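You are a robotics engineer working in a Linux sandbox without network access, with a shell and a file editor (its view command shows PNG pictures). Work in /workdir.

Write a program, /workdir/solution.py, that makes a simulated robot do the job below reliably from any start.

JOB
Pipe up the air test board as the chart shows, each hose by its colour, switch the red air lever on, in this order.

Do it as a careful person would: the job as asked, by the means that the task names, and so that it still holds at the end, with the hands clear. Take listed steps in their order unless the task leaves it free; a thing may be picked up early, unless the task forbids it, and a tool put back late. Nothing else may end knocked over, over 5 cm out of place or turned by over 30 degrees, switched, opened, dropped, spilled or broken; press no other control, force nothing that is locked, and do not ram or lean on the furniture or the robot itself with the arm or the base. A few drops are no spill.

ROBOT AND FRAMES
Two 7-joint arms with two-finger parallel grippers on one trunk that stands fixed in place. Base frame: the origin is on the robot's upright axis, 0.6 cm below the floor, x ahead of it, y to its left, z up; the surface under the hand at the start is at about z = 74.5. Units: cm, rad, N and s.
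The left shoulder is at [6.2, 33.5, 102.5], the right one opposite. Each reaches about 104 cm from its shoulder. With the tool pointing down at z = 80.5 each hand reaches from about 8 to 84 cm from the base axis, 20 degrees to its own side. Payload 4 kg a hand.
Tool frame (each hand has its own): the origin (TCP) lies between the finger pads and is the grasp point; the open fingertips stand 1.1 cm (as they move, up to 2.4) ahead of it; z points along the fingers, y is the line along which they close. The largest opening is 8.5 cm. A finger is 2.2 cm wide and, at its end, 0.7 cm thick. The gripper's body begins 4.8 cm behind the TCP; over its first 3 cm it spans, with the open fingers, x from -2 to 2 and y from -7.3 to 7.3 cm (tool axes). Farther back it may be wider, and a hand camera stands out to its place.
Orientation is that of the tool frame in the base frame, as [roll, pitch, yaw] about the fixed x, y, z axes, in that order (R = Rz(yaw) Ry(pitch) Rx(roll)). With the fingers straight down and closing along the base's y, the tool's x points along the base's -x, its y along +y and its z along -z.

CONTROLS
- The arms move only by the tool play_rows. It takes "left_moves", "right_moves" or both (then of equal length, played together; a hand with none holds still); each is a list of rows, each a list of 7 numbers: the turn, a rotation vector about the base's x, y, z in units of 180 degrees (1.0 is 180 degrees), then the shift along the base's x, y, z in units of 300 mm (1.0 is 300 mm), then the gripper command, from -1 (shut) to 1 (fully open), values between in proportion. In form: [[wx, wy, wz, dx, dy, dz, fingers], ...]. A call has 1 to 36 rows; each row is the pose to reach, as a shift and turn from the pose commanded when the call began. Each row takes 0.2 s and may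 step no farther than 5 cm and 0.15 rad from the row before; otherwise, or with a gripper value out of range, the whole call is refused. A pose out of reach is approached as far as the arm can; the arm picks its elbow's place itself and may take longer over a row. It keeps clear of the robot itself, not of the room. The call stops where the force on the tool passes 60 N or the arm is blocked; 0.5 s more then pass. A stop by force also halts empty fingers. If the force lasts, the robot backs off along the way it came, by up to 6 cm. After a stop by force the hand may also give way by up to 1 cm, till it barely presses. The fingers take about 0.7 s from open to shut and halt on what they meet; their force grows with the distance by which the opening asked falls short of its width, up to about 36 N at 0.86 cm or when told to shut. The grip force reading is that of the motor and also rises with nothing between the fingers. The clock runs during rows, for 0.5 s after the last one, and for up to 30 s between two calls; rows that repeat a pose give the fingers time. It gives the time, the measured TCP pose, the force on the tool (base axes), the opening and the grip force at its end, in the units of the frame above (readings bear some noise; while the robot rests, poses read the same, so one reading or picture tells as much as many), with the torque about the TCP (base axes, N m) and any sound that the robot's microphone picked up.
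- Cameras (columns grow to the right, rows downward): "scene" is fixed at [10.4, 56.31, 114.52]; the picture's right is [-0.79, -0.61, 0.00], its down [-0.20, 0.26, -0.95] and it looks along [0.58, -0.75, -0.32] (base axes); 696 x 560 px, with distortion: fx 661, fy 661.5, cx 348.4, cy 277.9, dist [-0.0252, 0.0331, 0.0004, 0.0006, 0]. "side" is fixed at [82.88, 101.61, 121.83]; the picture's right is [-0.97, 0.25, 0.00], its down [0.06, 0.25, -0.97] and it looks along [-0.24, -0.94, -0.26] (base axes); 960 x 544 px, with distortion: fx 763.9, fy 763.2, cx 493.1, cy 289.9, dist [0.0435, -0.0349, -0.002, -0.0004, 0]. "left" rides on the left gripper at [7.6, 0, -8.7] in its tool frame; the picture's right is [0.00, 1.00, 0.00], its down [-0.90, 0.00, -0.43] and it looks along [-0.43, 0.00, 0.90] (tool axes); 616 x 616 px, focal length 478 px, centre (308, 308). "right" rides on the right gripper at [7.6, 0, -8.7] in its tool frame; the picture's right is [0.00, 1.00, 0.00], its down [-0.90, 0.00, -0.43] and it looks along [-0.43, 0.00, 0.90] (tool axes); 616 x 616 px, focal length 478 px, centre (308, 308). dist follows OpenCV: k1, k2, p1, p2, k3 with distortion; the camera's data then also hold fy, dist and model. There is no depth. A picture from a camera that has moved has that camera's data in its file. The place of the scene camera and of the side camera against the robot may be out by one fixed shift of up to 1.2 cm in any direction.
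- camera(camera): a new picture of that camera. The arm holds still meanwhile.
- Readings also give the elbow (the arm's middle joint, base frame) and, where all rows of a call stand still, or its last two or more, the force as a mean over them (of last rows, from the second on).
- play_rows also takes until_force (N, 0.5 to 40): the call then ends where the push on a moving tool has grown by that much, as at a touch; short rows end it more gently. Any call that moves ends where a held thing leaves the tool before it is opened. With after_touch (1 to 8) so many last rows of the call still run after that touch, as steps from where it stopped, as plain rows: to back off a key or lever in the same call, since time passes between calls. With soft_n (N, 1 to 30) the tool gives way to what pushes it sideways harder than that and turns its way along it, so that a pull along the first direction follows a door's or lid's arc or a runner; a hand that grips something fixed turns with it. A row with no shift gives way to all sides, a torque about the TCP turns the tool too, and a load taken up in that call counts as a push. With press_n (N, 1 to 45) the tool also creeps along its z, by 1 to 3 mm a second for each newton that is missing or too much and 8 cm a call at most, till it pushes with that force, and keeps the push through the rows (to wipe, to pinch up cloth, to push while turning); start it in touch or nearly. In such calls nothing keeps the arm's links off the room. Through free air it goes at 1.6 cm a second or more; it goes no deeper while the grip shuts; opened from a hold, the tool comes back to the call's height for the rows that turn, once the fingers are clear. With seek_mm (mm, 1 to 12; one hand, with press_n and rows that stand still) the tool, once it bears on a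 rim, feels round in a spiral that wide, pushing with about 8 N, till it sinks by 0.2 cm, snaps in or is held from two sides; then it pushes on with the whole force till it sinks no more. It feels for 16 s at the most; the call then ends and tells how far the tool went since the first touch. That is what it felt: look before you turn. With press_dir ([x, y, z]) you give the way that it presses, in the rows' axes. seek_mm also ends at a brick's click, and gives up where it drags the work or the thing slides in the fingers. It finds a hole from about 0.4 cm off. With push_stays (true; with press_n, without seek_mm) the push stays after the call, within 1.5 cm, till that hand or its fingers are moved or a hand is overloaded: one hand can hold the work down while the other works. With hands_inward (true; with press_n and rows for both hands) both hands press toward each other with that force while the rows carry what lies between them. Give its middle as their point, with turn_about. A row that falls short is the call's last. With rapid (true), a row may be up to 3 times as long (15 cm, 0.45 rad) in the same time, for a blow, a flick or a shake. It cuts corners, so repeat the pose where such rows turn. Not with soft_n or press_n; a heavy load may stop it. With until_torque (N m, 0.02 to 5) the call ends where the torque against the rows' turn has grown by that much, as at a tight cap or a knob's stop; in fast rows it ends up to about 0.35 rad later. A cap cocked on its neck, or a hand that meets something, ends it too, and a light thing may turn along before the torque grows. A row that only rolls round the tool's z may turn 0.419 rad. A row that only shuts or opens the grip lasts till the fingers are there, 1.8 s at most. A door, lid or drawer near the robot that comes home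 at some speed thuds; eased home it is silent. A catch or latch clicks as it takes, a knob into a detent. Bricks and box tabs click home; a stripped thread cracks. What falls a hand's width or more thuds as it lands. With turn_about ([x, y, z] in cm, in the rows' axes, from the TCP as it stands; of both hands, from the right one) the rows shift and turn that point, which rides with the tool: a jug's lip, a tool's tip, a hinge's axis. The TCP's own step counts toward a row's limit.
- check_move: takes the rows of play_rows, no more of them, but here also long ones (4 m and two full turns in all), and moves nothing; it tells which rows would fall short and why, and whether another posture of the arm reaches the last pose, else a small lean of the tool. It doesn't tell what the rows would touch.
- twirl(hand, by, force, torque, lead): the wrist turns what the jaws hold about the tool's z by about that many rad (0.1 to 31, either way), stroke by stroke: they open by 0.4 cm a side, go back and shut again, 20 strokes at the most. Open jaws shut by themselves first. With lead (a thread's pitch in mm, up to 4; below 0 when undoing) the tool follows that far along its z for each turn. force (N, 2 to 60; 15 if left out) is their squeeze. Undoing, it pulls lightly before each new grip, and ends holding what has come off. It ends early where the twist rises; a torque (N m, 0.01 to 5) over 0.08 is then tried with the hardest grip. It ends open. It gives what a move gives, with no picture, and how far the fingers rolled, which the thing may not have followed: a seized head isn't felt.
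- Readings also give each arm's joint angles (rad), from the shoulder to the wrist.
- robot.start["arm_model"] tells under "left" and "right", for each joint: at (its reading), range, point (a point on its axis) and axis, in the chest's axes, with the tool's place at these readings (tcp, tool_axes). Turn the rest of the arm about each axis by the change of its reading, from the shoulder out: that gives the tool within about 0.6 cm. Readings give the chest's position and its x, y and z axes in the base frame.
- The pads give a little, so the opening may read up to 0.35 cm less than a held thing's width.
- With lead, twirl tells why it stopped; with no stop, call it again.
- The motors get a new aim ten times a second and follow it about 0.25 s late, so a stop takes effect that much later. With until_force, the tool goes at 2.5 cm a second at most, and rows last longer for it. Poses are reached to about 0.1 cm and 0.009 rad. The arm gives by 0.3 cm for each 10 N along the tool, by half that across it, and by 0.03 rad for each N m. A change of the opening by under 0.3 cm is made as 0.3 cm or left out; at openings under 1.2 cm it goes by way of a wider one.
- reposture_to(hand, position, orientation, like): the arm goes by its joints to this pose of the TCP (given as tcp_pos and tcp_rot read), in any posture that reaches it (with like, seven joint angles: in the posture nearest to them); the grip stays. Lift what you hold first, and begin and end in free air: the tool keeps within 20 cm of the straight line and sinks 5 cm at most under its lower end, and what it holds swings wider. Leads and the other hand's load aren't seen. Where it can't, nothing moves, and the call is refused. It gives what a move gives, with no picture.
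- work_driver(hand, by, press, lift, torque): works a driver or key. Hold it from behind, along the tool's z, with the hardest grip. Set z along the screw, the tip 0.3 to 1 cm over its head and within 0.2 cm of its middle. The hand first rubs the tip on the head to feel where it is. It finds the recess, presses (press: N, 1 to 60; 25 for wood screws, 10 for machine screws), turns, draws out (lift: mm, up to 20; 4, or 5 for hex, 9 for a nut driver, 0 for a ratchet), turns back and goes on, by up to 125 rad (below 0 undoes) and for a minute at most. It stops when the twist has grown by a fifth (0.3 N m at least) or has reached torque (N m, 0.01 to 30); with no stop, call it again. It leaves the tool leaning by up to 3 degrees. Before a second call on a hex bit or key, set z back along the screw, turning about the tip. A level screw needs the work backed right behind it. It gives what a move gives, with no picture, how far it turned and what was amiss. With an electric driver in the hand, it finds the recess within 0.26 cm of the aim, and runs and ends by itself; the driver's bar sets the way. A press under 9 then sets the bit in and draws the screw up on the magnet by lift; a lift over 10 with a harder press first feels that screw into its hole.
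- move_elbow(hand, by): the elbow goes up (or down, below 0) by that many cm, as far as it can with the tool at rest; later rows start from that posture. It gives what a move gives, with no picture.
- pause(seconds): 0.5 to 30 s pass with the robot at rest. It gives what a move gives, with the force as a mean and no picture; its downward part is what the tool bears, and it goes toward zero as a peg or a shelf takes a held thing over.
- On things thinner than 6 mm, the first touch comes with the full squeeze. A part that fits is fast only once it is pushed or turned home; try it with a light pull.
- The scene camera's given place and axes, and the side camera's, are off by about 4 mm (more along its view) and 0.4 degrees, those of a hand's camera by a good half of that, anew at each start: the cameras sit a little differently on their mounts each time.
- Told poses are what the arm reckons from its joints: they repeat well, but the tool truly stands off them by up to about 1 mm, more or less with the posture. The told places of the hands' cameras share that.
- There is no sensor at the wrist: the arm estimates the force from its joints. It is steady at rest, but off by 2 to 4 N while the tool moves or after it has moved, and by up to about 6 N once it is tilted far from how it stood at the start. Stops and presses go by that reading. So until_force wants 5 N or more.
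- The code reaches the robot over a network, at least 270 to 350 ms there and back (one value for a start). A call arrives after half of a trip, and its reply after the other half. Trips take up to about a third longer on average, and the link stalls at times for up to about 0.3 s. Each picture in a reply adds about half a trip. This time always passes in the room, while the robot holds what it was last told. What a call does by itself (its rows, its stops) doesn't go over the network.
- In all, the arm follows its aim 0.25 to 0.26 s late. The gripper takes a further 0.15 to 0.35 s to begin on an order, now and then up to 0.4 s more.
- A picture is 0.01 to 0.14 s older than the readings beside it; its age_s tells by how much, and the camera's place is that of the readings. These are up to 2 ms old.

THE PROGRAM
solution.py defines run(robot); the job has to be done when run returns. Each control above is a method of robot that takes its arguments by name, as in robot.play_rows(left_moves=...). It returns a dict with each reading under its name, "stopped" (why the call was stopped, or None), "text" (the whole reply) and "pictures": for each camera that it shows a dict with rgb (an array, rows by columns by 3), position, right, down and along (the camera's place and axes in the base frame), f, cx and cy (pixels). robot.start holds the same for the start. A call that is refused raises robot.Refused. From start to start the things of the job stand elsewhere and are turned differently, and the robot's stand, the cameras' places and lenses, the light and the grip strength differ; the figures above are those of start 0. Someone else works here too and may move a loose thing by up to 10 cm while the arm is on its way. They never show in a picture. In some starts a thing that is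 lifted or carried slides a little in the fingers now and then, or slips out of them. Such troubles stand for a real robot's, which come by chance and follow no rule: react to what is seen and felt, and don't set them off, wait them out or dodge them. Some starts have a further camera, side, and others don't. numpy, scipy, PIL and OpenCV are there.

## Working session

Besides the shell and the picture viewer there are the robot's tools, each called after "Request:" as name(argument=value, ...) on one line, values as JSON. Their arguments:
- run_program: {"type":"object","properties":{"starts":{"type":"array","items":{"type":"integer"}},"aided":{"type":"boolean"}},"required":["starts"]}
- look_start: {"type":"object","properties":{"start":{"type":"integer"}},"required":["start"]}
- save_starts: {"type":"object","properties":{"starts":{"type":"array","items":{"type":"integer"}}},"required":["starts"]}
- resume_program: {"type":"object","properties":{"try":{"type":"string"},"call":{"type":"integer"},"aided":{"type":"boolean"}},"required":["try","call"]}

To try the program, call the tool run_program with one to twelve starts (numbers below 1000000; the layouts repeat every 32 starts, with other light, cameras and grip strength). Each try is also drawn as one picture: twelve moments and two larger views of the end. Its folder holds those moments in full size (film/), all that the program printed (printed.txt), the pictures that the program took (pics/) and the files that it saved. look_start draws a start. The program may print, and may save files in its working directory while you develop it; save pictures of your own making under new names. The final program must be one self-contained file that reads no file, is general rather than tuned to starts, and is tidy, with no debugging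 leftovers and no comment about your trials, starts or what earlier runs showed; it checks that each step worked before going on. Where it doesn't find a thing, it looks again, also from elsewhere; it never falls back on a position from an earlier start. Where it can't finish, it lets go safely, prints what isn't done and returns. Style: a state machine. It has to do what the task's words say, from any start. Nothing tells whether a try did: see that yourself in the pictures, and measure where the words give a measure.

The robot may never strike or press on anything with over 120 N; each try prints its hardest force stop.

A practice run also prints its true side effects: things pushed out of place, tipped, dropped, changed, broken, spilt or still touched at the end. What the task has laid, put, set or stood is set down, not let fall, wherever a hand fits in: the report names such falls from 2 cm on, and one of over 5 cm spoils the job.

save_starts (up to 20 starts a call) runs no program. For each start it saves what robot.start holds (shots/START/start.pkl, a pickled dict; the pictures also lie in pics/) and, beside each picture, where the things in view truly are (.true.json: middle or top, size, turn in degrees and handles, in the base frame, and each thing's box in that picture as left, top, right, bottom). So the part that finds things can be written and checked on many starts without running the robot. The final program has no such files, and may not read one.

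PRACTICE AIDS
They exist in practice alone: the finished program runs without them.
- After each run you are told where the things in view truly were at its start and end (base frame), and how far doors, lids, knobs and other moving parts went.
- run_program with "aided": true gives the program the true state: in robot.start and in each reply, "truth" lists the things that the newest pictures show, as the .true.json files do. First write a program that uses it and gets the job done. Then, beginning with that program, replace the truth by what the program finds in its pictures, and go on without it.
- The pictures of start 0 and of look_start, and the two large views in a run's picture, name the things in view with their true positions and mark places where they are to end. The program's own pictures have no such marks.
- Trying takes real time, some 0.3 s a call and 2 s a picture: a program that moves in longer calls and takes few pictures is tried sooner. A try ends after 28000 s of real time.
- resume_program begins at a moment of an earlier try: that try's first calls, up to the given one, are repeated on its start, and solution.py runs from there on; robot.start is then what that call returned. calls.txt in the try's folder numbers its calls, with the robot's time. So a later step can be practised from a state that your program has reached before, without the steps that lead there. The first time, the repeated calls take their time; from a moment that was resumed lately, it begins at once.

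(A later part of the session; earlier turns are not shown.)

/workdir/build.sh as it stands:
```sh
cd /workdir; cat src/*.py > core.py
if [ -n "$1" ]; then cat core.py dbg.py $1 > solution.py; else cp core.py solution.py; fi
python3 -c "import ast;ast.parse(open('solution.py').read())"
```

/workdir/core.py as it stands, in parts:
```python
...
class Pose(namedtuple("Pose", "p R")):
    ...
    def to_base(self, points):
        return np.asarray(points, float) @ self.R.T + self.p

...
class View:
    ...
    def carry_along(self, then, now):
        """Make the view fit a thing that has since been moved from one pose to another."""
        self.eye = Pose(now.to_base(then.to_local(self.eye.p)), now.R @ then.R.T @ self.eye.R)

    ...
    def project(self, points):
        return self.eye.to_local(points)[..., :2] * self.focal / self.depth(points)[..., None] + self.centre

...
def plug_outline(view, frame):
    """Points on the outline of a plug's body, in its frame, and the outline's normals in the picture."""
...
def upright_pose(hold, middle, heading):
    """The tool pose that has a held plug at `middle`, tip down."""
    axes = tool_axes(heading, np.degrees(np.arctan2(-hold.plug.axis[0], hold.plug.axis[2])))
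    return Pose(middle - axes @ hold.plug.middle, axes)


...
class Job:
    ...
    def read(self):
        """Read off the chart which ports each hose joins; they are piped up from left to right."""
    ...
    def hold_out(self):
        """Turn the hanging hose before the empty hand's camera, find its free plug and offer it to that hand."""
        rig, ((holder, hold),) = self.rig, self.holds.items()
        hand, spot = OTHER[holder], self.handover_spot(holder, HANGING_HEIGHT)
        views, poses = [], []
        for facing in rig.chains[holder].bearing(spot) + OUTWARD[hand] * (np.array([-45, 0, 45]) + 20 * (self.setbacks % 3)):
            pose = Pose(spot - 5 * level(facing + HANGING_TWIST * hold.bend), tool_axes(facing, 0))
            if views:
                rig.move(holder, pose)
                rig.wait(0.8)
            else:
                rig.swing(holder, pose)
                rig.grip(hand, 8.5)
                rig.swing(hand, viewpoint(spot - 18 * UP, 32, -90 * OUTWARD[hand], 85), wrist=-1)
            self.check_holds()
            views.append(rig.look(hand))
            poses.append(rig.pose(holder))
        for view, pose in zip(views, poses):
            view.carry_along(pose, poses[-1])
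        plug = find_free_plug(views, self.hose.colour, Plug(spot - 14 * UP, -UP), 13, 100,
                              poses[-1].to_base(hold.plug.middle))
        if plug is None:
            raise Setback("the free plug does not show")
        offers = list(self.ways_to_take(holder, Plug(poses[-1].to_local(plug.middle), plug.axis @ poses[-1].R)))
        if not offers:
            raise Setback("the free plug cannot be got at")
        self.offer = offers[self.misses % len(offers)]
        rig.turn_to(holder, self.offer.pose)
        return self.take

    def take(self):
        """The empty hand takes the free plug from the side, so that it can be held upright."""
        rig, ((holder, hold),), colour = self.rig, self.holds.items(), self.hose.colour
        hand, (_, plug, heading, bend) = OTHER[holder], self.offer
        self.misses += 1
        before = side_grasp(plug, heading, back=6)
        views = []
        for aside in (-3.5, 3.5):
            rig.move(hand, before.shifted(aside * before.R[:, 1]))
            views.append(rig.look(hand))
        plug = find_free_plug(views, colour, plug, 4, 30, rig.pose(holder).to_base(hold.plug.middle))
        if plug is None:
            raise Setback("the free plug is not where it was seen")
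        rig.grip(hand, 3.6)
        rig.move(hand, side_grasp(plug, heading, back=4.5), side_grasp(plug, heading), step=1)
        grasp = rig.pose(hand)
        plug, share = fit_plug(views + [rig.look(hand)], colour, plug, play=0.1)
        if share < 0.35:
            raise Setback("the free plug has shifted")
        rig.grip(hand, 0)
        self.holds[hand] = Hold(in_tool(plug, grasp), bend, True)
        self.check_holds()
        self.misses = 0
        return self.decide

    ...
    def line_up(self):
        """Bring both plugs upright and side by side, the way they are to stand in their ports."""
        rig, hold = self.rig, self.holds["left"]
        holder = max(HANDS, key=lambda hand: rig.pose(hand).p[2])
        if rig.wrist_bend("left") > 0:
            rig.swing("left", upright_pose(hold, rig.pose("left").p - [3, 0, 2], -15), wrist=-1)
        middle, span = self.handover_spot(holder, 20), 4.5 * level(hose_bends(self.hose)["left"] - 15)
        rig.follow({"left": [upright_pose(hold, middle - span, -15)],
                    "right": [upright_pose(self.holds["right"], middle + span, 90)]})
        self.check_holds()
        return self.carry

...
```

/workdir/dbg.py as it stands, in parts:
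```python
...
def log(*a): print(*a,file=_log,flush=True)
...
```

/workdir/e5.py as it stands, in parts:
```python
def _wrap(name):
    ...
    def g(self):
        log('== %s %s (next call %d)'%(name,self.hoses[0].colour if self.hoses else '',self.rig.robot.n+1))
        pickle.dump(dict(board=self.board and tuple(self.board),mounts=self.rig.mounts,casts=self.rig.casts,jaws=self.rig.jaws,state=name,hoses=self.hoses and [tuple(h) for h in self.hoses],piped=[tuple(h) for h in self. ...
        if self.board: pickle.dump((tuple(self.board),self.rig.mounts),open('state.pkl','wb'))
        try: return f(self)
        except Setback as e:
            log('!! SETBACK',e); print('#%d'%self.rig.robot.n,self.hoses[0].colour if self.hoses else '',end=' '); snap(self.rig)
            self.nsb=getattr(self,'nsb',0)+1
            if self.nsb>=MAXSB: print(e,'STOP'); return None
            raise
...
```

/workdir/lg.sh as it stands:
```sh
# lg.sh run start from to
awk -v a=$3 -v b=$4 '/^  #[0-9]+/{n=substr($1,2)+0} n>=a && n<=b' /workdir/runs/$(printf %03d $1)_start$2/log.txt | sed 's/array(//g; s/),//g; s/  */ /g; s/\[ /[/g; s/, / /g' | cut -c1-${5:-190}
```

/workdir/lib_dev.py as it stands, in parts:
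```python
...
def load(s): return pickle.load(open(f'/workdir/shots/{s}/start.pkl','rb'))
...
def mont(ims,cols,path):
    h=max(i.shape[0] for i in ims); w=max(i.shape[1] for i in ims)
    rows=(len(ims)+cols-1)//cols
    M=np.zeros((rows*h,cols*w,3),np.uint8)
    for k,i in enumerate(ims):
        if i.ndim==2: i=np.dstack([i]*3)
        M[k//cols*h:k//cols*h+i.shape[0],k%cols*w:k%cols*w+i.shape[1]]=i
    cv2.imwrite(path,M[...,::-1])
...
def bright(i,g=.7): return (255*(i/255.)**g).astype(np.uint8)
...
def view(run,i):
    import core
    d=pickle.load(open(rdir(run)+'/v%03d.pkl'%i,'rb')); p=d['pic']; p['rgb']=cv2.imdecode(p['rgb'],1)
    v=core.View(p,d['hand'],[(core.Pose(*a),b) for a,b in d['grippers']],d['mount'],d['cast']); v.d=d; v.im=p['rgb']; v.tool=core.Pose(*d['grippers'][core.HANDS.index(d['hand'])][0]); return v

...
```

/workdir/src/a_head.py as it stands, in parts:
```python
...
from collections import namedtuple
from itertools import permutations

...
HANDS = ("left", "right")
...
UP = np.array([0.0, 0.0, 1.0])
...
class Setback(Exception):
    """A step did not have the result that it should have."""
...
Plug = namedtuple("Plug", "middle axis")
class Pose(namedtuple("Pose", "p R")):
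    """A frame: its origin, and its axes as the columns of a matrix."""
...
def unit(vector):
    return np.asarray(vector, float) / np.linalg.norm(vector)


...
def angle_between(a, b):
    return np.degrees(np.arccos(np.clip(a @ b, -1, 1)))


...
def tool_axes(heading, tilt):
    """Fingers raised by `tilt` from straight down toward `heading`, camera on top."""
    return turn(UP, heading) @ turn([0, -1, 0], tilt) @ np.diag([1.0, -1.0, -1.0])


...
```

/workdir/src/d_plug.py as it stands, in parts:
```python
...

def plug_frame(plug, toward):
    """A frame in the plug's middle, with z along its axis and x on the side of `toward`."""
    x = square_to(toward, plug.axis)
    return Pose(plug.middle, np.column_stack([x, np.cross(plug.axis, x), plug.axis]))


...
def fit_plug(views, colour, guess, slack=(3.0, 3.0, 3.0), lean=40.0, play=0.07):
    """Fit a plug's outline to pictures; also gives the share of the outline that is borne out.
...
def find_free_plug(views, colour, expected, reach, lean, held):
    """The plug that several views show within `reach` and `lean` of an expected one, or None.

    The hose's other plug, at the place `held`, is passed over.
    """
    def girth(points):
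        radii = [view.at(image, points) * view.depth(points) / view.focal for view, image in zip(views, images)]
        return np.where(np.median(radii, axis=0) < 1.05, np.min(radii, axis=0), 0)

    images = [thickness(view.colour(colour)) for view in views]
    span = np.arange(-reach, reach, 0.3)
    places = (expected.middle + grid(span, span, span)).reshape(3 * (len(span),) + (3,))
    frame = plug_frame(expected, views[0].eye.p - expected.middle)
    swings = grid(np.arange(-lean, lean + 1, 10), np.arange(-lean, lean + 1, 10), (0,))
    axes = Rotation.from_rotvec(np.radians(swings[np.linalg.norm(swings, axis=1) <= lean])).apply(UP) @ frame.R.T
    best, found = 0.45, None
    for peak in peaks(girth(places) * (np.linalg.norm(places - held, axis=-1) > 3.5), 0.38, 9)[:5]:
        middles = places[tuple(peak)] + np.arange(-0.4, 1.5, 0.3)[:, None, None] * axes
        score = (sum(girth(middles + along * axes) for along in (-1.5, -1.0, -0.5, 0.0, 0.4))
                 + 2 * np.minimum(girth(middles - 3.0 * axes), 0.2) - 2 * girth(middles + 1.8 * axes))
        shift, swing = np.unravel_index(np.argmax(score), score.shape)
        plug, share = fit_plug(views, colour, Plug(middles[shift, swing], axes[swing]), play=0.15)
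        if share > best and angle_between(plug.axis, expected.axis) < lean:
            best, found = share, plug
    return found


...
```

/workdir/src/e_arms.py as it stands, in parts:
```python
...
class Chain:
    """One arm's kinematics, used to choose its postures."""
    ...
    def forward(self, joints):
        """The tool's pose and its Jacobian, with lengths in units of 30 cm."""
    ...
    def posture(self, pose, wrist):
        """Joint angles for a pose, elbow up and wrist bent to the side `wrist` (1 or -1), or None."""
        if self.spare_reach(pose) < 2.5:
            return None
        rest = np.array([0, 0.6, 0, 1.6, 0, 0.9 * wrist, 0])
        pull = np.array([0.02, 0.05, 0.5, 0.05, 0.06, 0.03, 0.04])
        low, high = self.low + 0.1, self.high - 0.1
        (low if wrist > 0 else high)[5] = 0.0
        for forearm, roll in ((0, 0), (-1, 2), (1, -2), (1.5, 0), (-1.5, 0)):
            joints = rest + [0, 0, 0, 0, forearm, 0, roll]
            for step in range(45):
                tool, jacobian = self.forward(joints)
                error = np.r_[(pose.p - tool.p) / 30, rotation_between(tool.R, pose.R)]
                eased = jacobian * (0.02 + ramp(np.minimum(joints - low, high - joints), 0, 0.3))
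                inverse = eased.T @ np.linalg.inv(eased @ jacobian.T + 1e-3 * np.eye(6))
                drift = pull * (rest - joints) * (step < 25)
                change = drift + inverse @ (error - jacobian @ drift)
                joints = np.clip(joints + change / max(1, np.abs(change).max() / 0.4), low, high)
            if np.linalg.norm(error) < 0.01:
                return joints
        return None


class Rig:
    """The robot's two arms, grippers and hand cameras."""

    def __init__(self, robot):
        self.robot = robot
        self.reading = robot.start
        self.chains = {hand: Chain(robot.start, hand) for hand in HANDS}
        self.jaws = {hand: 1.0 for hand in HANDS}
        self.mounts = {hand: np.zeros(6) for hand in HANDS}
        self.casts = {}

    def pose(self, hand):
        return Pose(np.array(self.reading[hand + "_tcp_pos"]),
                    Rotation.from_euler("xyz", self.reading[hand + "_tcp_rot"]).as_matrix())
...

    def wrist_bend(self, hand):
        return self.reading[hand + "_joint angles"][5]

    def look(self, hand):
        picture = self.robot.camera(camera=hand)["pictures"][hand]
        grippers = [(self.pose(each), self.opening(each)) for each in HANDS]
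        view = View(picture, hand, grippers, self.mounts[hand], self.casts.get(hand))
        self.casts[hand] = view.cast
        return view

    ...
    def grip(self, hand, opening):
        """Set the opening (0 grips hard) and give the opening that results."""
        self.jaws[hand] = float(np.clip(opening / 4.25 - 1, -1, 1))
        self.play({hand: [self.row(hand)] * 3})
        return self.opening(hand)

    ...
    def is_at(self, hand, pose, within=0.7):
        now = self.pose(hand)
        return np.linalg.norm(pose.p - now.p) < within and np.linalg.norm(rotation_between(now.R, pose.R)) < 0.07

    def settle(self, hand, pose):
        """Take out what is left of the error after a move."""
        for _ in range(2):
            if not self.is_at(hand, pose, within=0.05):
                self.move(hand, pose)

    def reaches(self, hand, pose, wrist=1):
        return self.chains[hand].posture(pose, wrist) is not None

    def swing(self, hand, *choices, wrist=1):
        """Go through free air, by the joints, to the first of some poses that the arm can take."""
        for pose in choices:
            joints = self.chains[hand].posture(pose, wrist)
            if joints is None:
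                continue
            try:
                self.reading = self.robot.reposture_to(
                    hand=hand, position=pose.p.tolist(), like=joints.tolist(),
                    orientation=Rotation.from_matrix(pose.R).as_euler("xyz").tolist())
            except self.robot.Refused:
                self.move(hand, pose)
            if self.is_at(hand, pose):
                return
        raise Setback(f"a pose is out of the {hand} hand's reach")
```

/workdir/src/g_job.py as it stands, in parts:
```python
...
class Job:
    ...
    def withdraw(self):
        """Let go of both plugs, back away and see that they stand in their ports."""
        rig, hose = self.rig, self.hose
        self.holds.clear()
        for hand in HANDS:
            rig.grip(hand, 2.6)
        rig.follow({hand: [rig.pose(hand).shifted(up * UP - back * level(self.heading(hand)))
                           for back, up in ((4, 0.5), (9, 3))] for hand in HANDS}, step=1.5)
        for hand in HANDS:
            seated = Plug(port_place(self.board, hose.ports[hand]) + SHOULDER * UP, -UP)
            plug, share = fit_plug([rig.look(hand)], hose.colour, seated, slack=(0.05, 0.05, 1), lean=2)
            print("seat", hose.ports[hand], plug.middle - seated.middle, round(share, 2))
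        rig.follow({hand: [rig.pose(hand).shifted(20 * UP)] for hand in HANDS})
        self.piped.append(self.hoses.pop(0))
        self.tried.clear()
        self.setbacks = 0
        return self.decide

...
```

```bash
cd /workdir && sh lg.sh 12 0 46 72 200 | grep -v -E "fit_plug|find_free"; sh lg.sh 12 0 139 147 200;  sh lg.sh 12 0 264 272 200; python3 -c "
from lib_dev import *
print(np.array(load(0)['arm_model']['right']['range']).T)"
```

```text
 #46 play t122 r [40.9 -4.11 90.06] F [-1.6 -4.6 1.0] op 1.45 q [-0.15 1.02 -0.13 2.11 1.7 -1.36 -0.37] 
== let_go yellow (next call 47)
 #47 play t124 l [28.24 5.03 104.8] F [0.3 -1.2 0.2] op 1.36 q [0.72 0.14 -0.21 1.71 0.03 1.29 -0.19] 
 #47 play t124 r [40.39 -3.03 100.51] F [-0.4 -2.7 -1.8] op 1.45 q [0.06 0.36 -0.07 2.1 1.89 -1.04 -0.8 ] 
 HELD right [-0.08 0. 0.14] tilt true 0 est 0
 #48 play t126 l [28.24 5.01 104.72] F [0.0 -0.6 -0.5] op 4.96 q [0.72 0.14 -0.21 1.71 0.04 1.29 -0.19] 
 #49 play t131 l [40.32 40.02 110.74] F [-0.5 -2.0 0.2] op 4.96 q [0.13 0.08 0.38 1.58 -0.03 1.48 0.99] 
== hold_out yellow (next call 50)
 #50 REFUSED reposture_to it found no way there; nothing moved {'hand': 'right' 'position': [35.734346870777124 -19.82997882824663 107.72154138783155] 'like': [0.3986741312924515 0.038824326753550006 
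 #51 play t137 r [35.74 -19.78 107.64] F [-0.6 2.1 -1.5] op 1.45 q [-1.66 -0.66 -1.22 1.7 2.52 -1.69 -3.06] 
 #52 play t138 l [40.31 39.99 110.75] F [-1.1 -1.5 0.8] op 8.52 q [0.13 0.08 0.37 1.58 -0.03 1.48 0.99] 
 #53 repo t148 l [40.37 1.46 97.76] F [-2.9 3.5 0.5] op 8.52 q [0.01 0.81 -0.01 2.21 1.56 -1.48 -0.13] 
 #54 view 16 left
 #55 play t151 r [38.43 -22.64 107.74] F [-1.3 1.7 0.0] op 1.45 q [-1.76 -0.53 -1.39 1.66 2.62 -1.59 -2.34] 
 #57 view 17 left
 #58 play t156 r [42.19 -22.68 107.66] F [-0.1 -1.2 -1.4] op 1.45 q [-1.95 -0.43 -1.72 1.56 2.72 -1.52 -1.7 ] 
 #60 view 18 left
 #61 play t160 r [44.56 -23.37 107.69] F [-0.3 0.4 -1.2] op 1.45 q [-2.11 -0.41 -1.9 1.5 2.75 -1.51 -1.31] 
== take yellow (next call 62)
 #62 play t162 l [44.02 -10.99 94.3] F [-1.0 3.3 0.3] op 8.52 q [0.27 0.92 -0.1 2. 1.29 -1.33 -0.08] 
 #63 view 19 left
 #64 play t164 l [37.11 -10.96 93.71] F [-2.1 4.9 -0.1] op 8.52 q [0.31 0.93 -0.12 2.22 1.16 -1.39 0.16] 
 #65 view 20 left
 #66 play t166 l [37.15 -10.97 93.68] F [-1.8 4.5 0.1] op 3.64 q [0.31 0.93 -0.12 2.22 1.17 -1.38 0.16] 
 #67 play t169 l [40.17 -16.32 96.56] F [-2.2 3.1 -1.3] op 3.64 q [0.37 0.87 -0.18 2.06 1.11 -1.26 -0.02] 
 #68 view 21 left
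 #69 play t172 l [40.18 -16.3 96.54] F [-3.1 2.6 -0.5] op 1.45 q [0.37 0.88 -0.18 2.06 1.11 -1.27 -0.01] 
== line_up yellow (next call 70)
 #70 play t176 l [35.53 -19.96 96.45] F [0.7 -2.0 -0.2] op 1.45 q [1.29 0.66 -0.27 1.75 -1.67 -1.07 0.89] 
 #70 play t176 r [44.29 -16.81 96.55] F [-0.5 -2.1 0.5] op 1.45 q [-2.88 -0.66 -2.31 1.97 1.96 -1.69 -0.43] 
 HELD left [-0.04 0.07 0.04] tilt true 1 est 0
== carry yellow (next call 71)
 #71 play t179 l [52.51 -17.63 87.22] F [-0.4 0.1 -0.6] op 1.45 q [1.01 0.84 -0.12 1.75 -1.18 -0.74 0.68] 
 #71 play t179 r [61.83 -12.8 87.28] F [-2.2 -1.9 0.2] op 1.45 q [-2.94 -1.06 -2.48 1.39 1.69 -1.67 -0.7 ] 
== plug_in yellow (next call 72)
 #72 play t181 l [52.34 -17.73 83.65] F [1.8 -0.5 1.7] op 1.45 q [1.01 0.92 -0.13 1.76 -1.09 -0.78 0.56] 
 #72 play t181 r [61.93 -12.88 83.78] F [-1.5 -3.5 -0.4] op 1.45 q [-2.92 -1.13 -2.44 1.38 1.63 -1.68 -0.65] 
 #139 play t326 r [39.05 -23.96 107.74] F [1.2 -1.1 -1.6] op 1.39 q [-1.8 -0.42 -1.53 1.65 2.72 -1.52 -2.01] 
== take blue (next call 140)
 #140 play t328 l [43.32 -11.02 93.24] F [-3.5 5.0 2.0] op 8.52 q [0.25 0.96 -0.12 1.99 1.32 -1.34 -0.41] 
 #141 view 35 left
 #142 play t330 l [36.5 -10.94 95.01] F [-2.0 4.2 1.5] op 8.52 q [0.29 0.89 -0.14 2.21 1.21 -1.35 -0.25] 
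 #143 view 36 left
 fit_plug 2 [40.33 -17.76 95.87] [-0.22 -0.45 -0.87] 0.93 err [0.03 0.14 0.07]
 find_free_plug in tool [5.5 -3.2 11.8] [-0.48 0.15 0.87] bend 90 err [0.03 0.14 0.07] exp err [0.09 -0.1 -0.01]
 #144 play t332 l [36.61 -10.93 94.99] F [-2.9 4.1 1.2] op 3.6 q [0.29 0.89 -0.14 2.21 1.22 -1.35 -0.26] 
 #145 play t335 l [40.49 -16.23 96.97] F [-1.0 2.8 -0.8] op 3.6 q [0.35 0.85 -0.19 2.03 1.19 -1.22 -0.44] 
 #146 view 37 left
 fit_plug 3 [40.33 -17.77 95.87] [-0.21 -0.44 -0.87] 0.35 err [0.03 0.13 0.07]
!! SETBACK the free plug has shifted
== regain blue (next call 148)
 #264 play t580 r [60.4 -26.32 82.35] F [-2.0 -3.3 13.8] op 1.45 q [-3.03 -1.17 -2.22 1.67 1.47 -1.8 -0.49] 
 #265 play t582 r [60.42 -26.33 82.27] F [-3.5 -3.8 19.6] op 1.45 q [-3.03 -1.18 -2.22 1.67 1.47 -1.8 -0.5 ] 
 #266 play t583 r [60.46 -26.33 81.84] F [-1.4 -2.7 19.4] op 1.45 q [-3.04 -1.19 -2.23 1.66 1.47 -1.8 -0.5 ] {'heard': 'snap'}
 #267 play t584 r [60.44 -26.34 81.83] F [-1.9 -2.1 4.1] op 1.45 q [-3.04 -1.19 -2.23 1.66 1.46 -1.8 -0.5 ] 
== withdraw green (next call 268)
 #268 play t586 l [52.59 -13.16 81.72] F [-0.1 -0.6 0.3] op 2.6 q [1.27 0.94 0.33 1.91 -0.81 -0.59 0.04] 
 #269 play t588 r [60.43 -26.35 81.75] F [-1.7 -1.9 1.5] op 2.6 q [-3.03 -1.19 -2.23 1.67 1.46 -1.79 -0.49] 
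 #270 play t590 l [46.49 -11.12 83.52] F [-0.6 0.5 0.5] op 2.6 q [1.38 0.85 0.32 2.07 -0.88 -0.67 0.02] {'right hand out of reach approached as far as the arm can': 'row 5 (row 5: joint 1 6 at its end
 #270 play t590 r [58.58 -31.97 83.3] F [-1.0 -1.0 -1.1] op 2.6 q [-3.06 -1.29 -1.99 1.64 1.41 -2.05 -0.47] {'right hand out of reach approached as far as the arm can': 'row 5 (row 5: joint 1 6 at its
!! SETBACK the left hand fell short of its aim
== regain green (next call 272)
[[-3.05 -2.2  -3.05  0.03 -3.05 -2.04 -3.05]
 [ 3.05  2.2   3.05  2.53  3.05  2.04  3.05]]
```

```bash
cd /workdir && python3 - <<'E'
import re
def sub(f,a,b):
    s=open(f).read(); assert s.count(a)==1,(f,a,s.count(a)); open(f,'w').write(s.replace(a,b))
sub('src/e_arms.py','''                return joints
        return None

''','''                return joints
        return None

    def stages(self, start, end, stray):
        """Postures that lead from one to another with the TCP within about `stray` of a straight line."""
        joints = (start + end) / 2
        middle = (self.forward(start)[0].p + self.forward(end)[0].p) / 2
        if np.linalg.norm(self.forward(joints)[0].p - middle) < stray:
            return []
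        for _ in range(12):
            tool, jacobian = self.forward(joints)
            arm = jacobian[:3] * [1, 1, 0, 1, 0, 0, 0]
            change = arm.T @ np.linalg.solve(arm @ arm.T + 0.3 * np.eye(3), (middle - tool.p) / 30)
            joints = np.clip(joints + change, self.low + 0.1, self.high - 0.2)
        return [*self.stages(start, joints, 1.5 * stray), joints, *self.stages(joints, end, 1.5 * stray)]

''')
s=open('src/e_arms.py').read()
i=s.index('    def settle('); j=s.index('    def reaches(')
s=s[:i]+s[j:]
i=s.index('    def swing(')
s=s[:i]+'''    def reposture(self, hand, pose, joints, stray):
        chain = self.chains[hand]
        stages = [(chain.forward(stage)[0], stage) for stage in chain.stages(self.joints(hand), joints, stray)]
        for (place, axes), like in [*stages, (pose, joints)]:
            self.reading = self.robot.reposture_to(hand=hand, position=place.tolist(), like=like.tolist(),
                                                   orientation=Rotation.from_matrix(axes).as_euler("xyz").tolist())
            if self.reading["stopped"]:
                raise Setback(f"a swing was stopped ({self.reading['stopped']})")

    def swing(self, hand, *choices, wrist=1, stray=18):
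        """Go through free air, by the joints, to the first of some poses that the arm can take."""
        for pose in choices:
            joints = self.chains[hand].posture(pose, wrist)
            for leeway in (stray, 2) if joints is not None else ():
                with suppress(self.robot.Refused):
                    self.reposture(hand, pose, joints, leeway)
                    if self.is_at(hand, pose):
                        return
        raise Setback(f"a pose is out of the {hand} hand's reach")


'''
s=s.replace('''    def wrist_bend(self, hand):
        return self.reading[hand + "_joint angles"][5]''','''    def joints(self, hand):
        return np.array(self.reading[hand + "_joint angles"])''')
open('src/e_arms.py','w').write(s)
sub('src/a_head.py','from itertools','from contextlib import suppress\nfrom itertools')
sub('src/g_job.py','''        if rig.wrist_bend("left") > 0:
            rig.swing("left", upright_pose(hold, rig.pose("left").p - [3, 0, 2], -15), wrist=-1)''','''        if rig.joints("left")[5] > 0:
            rig.swing("left", upright_pose(hold, rig.pose("left").p - [3, 0, 2], -15), wrist=-1, stray=2)''')
sub('src/g_job.py','rig.swing(holder, pose)','rig.swing(holder, pose, stray=6)')
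sub('src/d_plug.py','''        plug, share = fit_plug(views, colour, Plug(middles[shift, swing], axes[swing]), play=0.15)
''','''        plug, _ = fit_plug(views, colour, Plug(middles[shift, swing], axes[swing]))
        share = min(fit_plug([view], colour, plug, slack=SWAY, lean=3)[1] for view in views)
''')
sub('src/d_plug.py','''plugs

def plug_frame''','''plugs

SWAY = (0.5, 0.5, 0.1)  # how far a hanging plug moves between pictures


def plug_frame''')
sub('src/g_job.py','fit_plug(views + [rig.look(hand)], colour, plug, play=0.1)','fit_plug([rig.look(hand)], colour, plug, slack=SWAY, lean=2)')
E
sh build.sh e5.py; cat > t1.py <<'E'
from lib_dev import *
import core,time
from core import *
ch=Chain(load(0),'right')
for q0,q1 in (([0.06,0.36,-0.07,2.1,1.89,-1.04,-0.8],[0.4,0.04,0,1.72,0,1.38,-0.78]),):
  for st in (6,2):
    q0,q1=np.array(q0),np.array(q1); Q=[q0]+ch.stages(q0,q1,st)+[q1]
    for a,b in zip(Q,Q[1:]): print(st,ch.forward((a+b)/2)[0].p,ch.forward(b)[0].p,b)
for run,ids,c in (((12,19),range(29,32),'blue'),((12,19),range(32,35),'blue')):
    vs=[view(run,i) for i in ids]; Hs=[Pose(*v.d['grippers'][0][0]) for v in vs]
    for v,H in zip(vs,Hs): v.carry_along(H,Hs[-1])
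    t=time.time();p=find_free_plug(vs,c,Plug(np.array([39.6,-2,92.]),-UP),13,100,Hs[-1].p); print(p,time.time()-t,[fit_plug([v],c,p,slack=SWAY,lean=3)[1] for v in vs])
import re
for s in (0,19):
  L=open(f'runs/012_start{s}/log.txt').read()
  for m in re.finditer(r'== take (\w+).*?view (\d+)',L,re.S):
    c,i=m[1],int(m[2]); vs=[view((12,s),i+k) for k in range(3)]
    T=min([t for t in vs[2].d['truth'] if t['name']==c+' hose plug'],key=lambda t:t['centre'][2]); 
    mm=re.search(r'fit_plug 2 \[(.*?)\] \[(.*?)\]',L[m.end():]); p=Plug(np.array(mm[1].split(),float),unit(np.array(mm[2].split(),float)))
    R=vs[2].tool.R@tool_axes(0,57).T
    out=[(p.middle-T['centre'])@R]
    for sl,le in ((SWAY,2),((.5,.5,.02),.5)):
        q,sh=fit_plug(vs[2:],c,p,slack=sl,lean=le); out+=[(q.middle-T['centre'])@R,round(angle_between(q.axis,p.axis),1),round(sh,2)]
    print(s,c,i,*out)
E
python3 t1.py
```

```text
6 [ 45.82  -1.44 107.03] [ 41.17  -9.11 109.12] [ 0.66 -0.22 -0.04  2.33  0.94  0.17 -0.79]
6 [ 44.66 -20.83 107.3 ] [ 35.98 -20.15 107.65] [ 0.4   0.04  0.    1.72  0.    1.38 -0.78]
2 [ 42.7   -2.34 104.11] [ 42.77  -5.17 107.23] [ 0.31 -0.05 -0.05  2.33  1.42 -0.44 -0.8 ]
2 [ 43.39  -6.68 109.09] [ 41.17  -9.11 109.12] [ 0.66 -0.22 -0.04  2.33  0.94  0.17 -0.79]
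2 [ 41.9  -12.73 109.26] [ 38.58 -14.63 108.39] [ 0.76 -0.2  -0.02  2.1   0.47  0.77 -0.79]
2 [ 38.1  -19.08 107.08] [ 35.98 -20.15 107.65] [ 0.4   0.04  0.    1.72  0.    1.38 -0.78]
Plug(middle=array([41.59, -3.94, 87.98]), axis=array([ 0.13,  0.53, -0.83])) 0.486771821975708 [np.float64(0.9310344827586207), np.float64(0.9310344827586207), np.float64(0.9615384615384616)]
Plug(middle=array([40.83, -4.35, 88.1 ]), axis=array([ 0.29,  0.46, -0.84])) 0.4558906555175781 [np.float64(0.9310344827586207), np.float64(0.9310344827586207), np.float64(0.9310344827586207)]
0 yellow 13 [-0.05 -0.05  0.2 ] [0.07 0.03 0.1 ] 0.3 0.38 [0.06 0.02 0.12] 0.0 0.37
0 yellow 19 [0.03 0.05 0.04] [0.11 0.02 0.  ] 0.1 0.37 [ 0.11  0.02 -0.01] 0.0 0.37
0 blue 29 [-0.09 -0.02  0.15] [-0.03 -0.02  0.12] 0.4 0.83 [-0.02 -0.    0.1 ] 0.0 0.37
0 blue 35 [-0.09  0.01  0.13] [ 0.81 -0.09 -0.31] 20.4 0.92 [0.01 0.   0.08] 0.0 0.37
0 blue 41 [-0.03 -0.01  0.18] [-0.   -0.04  0.18] 0.6 0.67 [-0.   -0.04  0.16] 0.1 0.67
0 green 51 [-0.11  0.    0.14] [-0.02 -0.06  0.12] 1.0 0.6 [-0.03 -0.06  0.19] 0.5 0.6
0 green 57 [-0.02  0.06  0.12] [ 0.02 -0.02  0.08] 1.4 0.48 [-0.02  0.01  0.1 ] 0.1 0.46
19 yellow 13 [ 0.02 -0.07 -0.07] [ 0.66 -0.23 -0.28] 20.2 0.92 [ 0.65 -0.07 -0.58] 16.1 0.92
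19 yellow 22 [ 0.06 -0.11  0.02] [ 0.1  -0.1  -0.03] 0.1 0.37 [ 0.1  -0.09 -0.02] 0.0 0.37
```

```bash
cd /workdir && cat > t1.py <<'E'
from lib_dev import *
import core,time,re
from core import *
ims=[]
for s in (0,19):
  L=open(f'runs/012_start{s}/log.txt').read()
  for m in re.finditer(r'== take (\w+).*?view (\d+)',L,re.S):
    c,i=m[1],int(m[2]); v=view((12,s),i+2)
    T=min([t for t in v.d['truth'] if t['name']==c+' hose plug'],key=lambda t:t['centre'][2]); 
    mm=re.search(r'fit_plug 2 \[(.*?)\] \[(.*?)\]',L[m.end():]); p=Plug(np.array(T['centre']),unit(np.array(mm[2].split(),float)))
    fr=plug_frame(p,v.eye.p-p.middle); pts,_=plug_outline(v,fr); px=v.project(fr.to_base(pts))
    x0,y0=220,330; im=cv2.resize(bright(v.im)[y0:y0+180,x0:x0+180],None,fx=2,fy=2,interpolation=cv2.INTER_CUBIC)
    for u in px: cv2.circle(im,(int((u[0]-x0+.5)*2),int((u[1]-y0+.5)*2)),1,(255,0,255),-1)
    ims.append(im)
ims.append(cv2.resize(bright(v.im),(360,360)))
mont(ims,5,'v/a.png')
E
python3 t1.py
```

```text
(no output)
```

View /workdir/v/a.png

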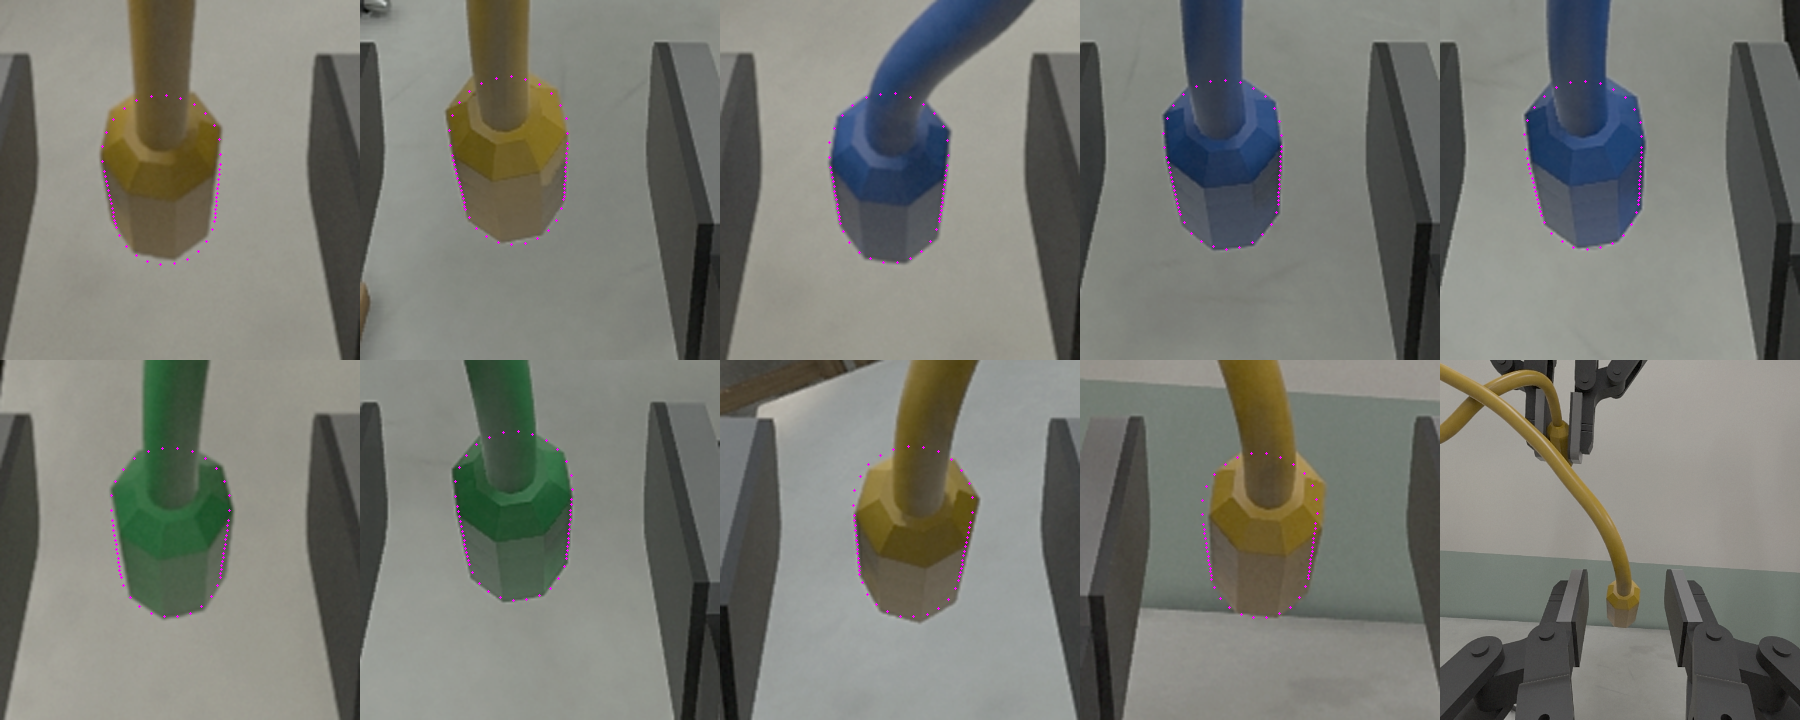

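```bash
cd /workdir && cat > ed.py <<'E'
def sub(f,a,b):
    f='/workdir/'+(f if '.' in f else 'src/'+{'a':'a_head','b':'b_view','c':'c_board','d':'d_plug','e':'e_arms','f':'f_grips','g':'g_job'}[f]+'.py')
    s=open(f).read(); assert s.count(a)==1,(f,a,s.count(a)); open(f,'w').write(s.replace(a,b))
E
python3 - <<'E'
from ed import sub
sub('g','''        plug, share = fit_plug([rig.look(hand)], colour, plug, slack=SWAY, lean=2)
        if share < 0.35:
            raise Setback("the free plug has shifted")
''','')
sub('g','''        self.holds.clear()
        for hand in HANDS:
            rig.grip(hand, 2.6)''','''        self.holds.clear()
        self.piped.append(self.hoses.pop(0))
        self.tried.clear()
        self.setbacks = 0
        for hand in HANDS:
            rig.grip(hand, 2.6)''')
sub('g','''for hand in HANDS})
        self.piped.append(self.hoses.pop(0))
        self.tried.clear()
        self.setbacks = 0
''','''for hand in HANDS})
''')
sub('g','print("seat"','log("seat"')
sub('dbg.py','''        try: return f(self)
''','''        if name in('let_go','line_up','plug_in') and XLOOK:
            for h in self.holds:
                if self.holds[h].upright: self.rig.look(h)
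        try: return f(self)
''')
sub('e5.py','MAXSB=3','MAXSB=3; XLOOK=1')
E
sh build.sh e5.py
```

```text
Traceback (most recent call last):
  File "<stdin>", line 21, in <module>
  File "/workdir/ed.py", line 3, in sub
    s=open(f).read(); assert s.count(a)==1,(f,a,s.count(a)); open(f,'w').write(s.replace(a,b))
                             ^^^^^^^^^^^^^
AssertionError: ('/workdir/dbg.py', '        try: return f(self)\n', 0)
```

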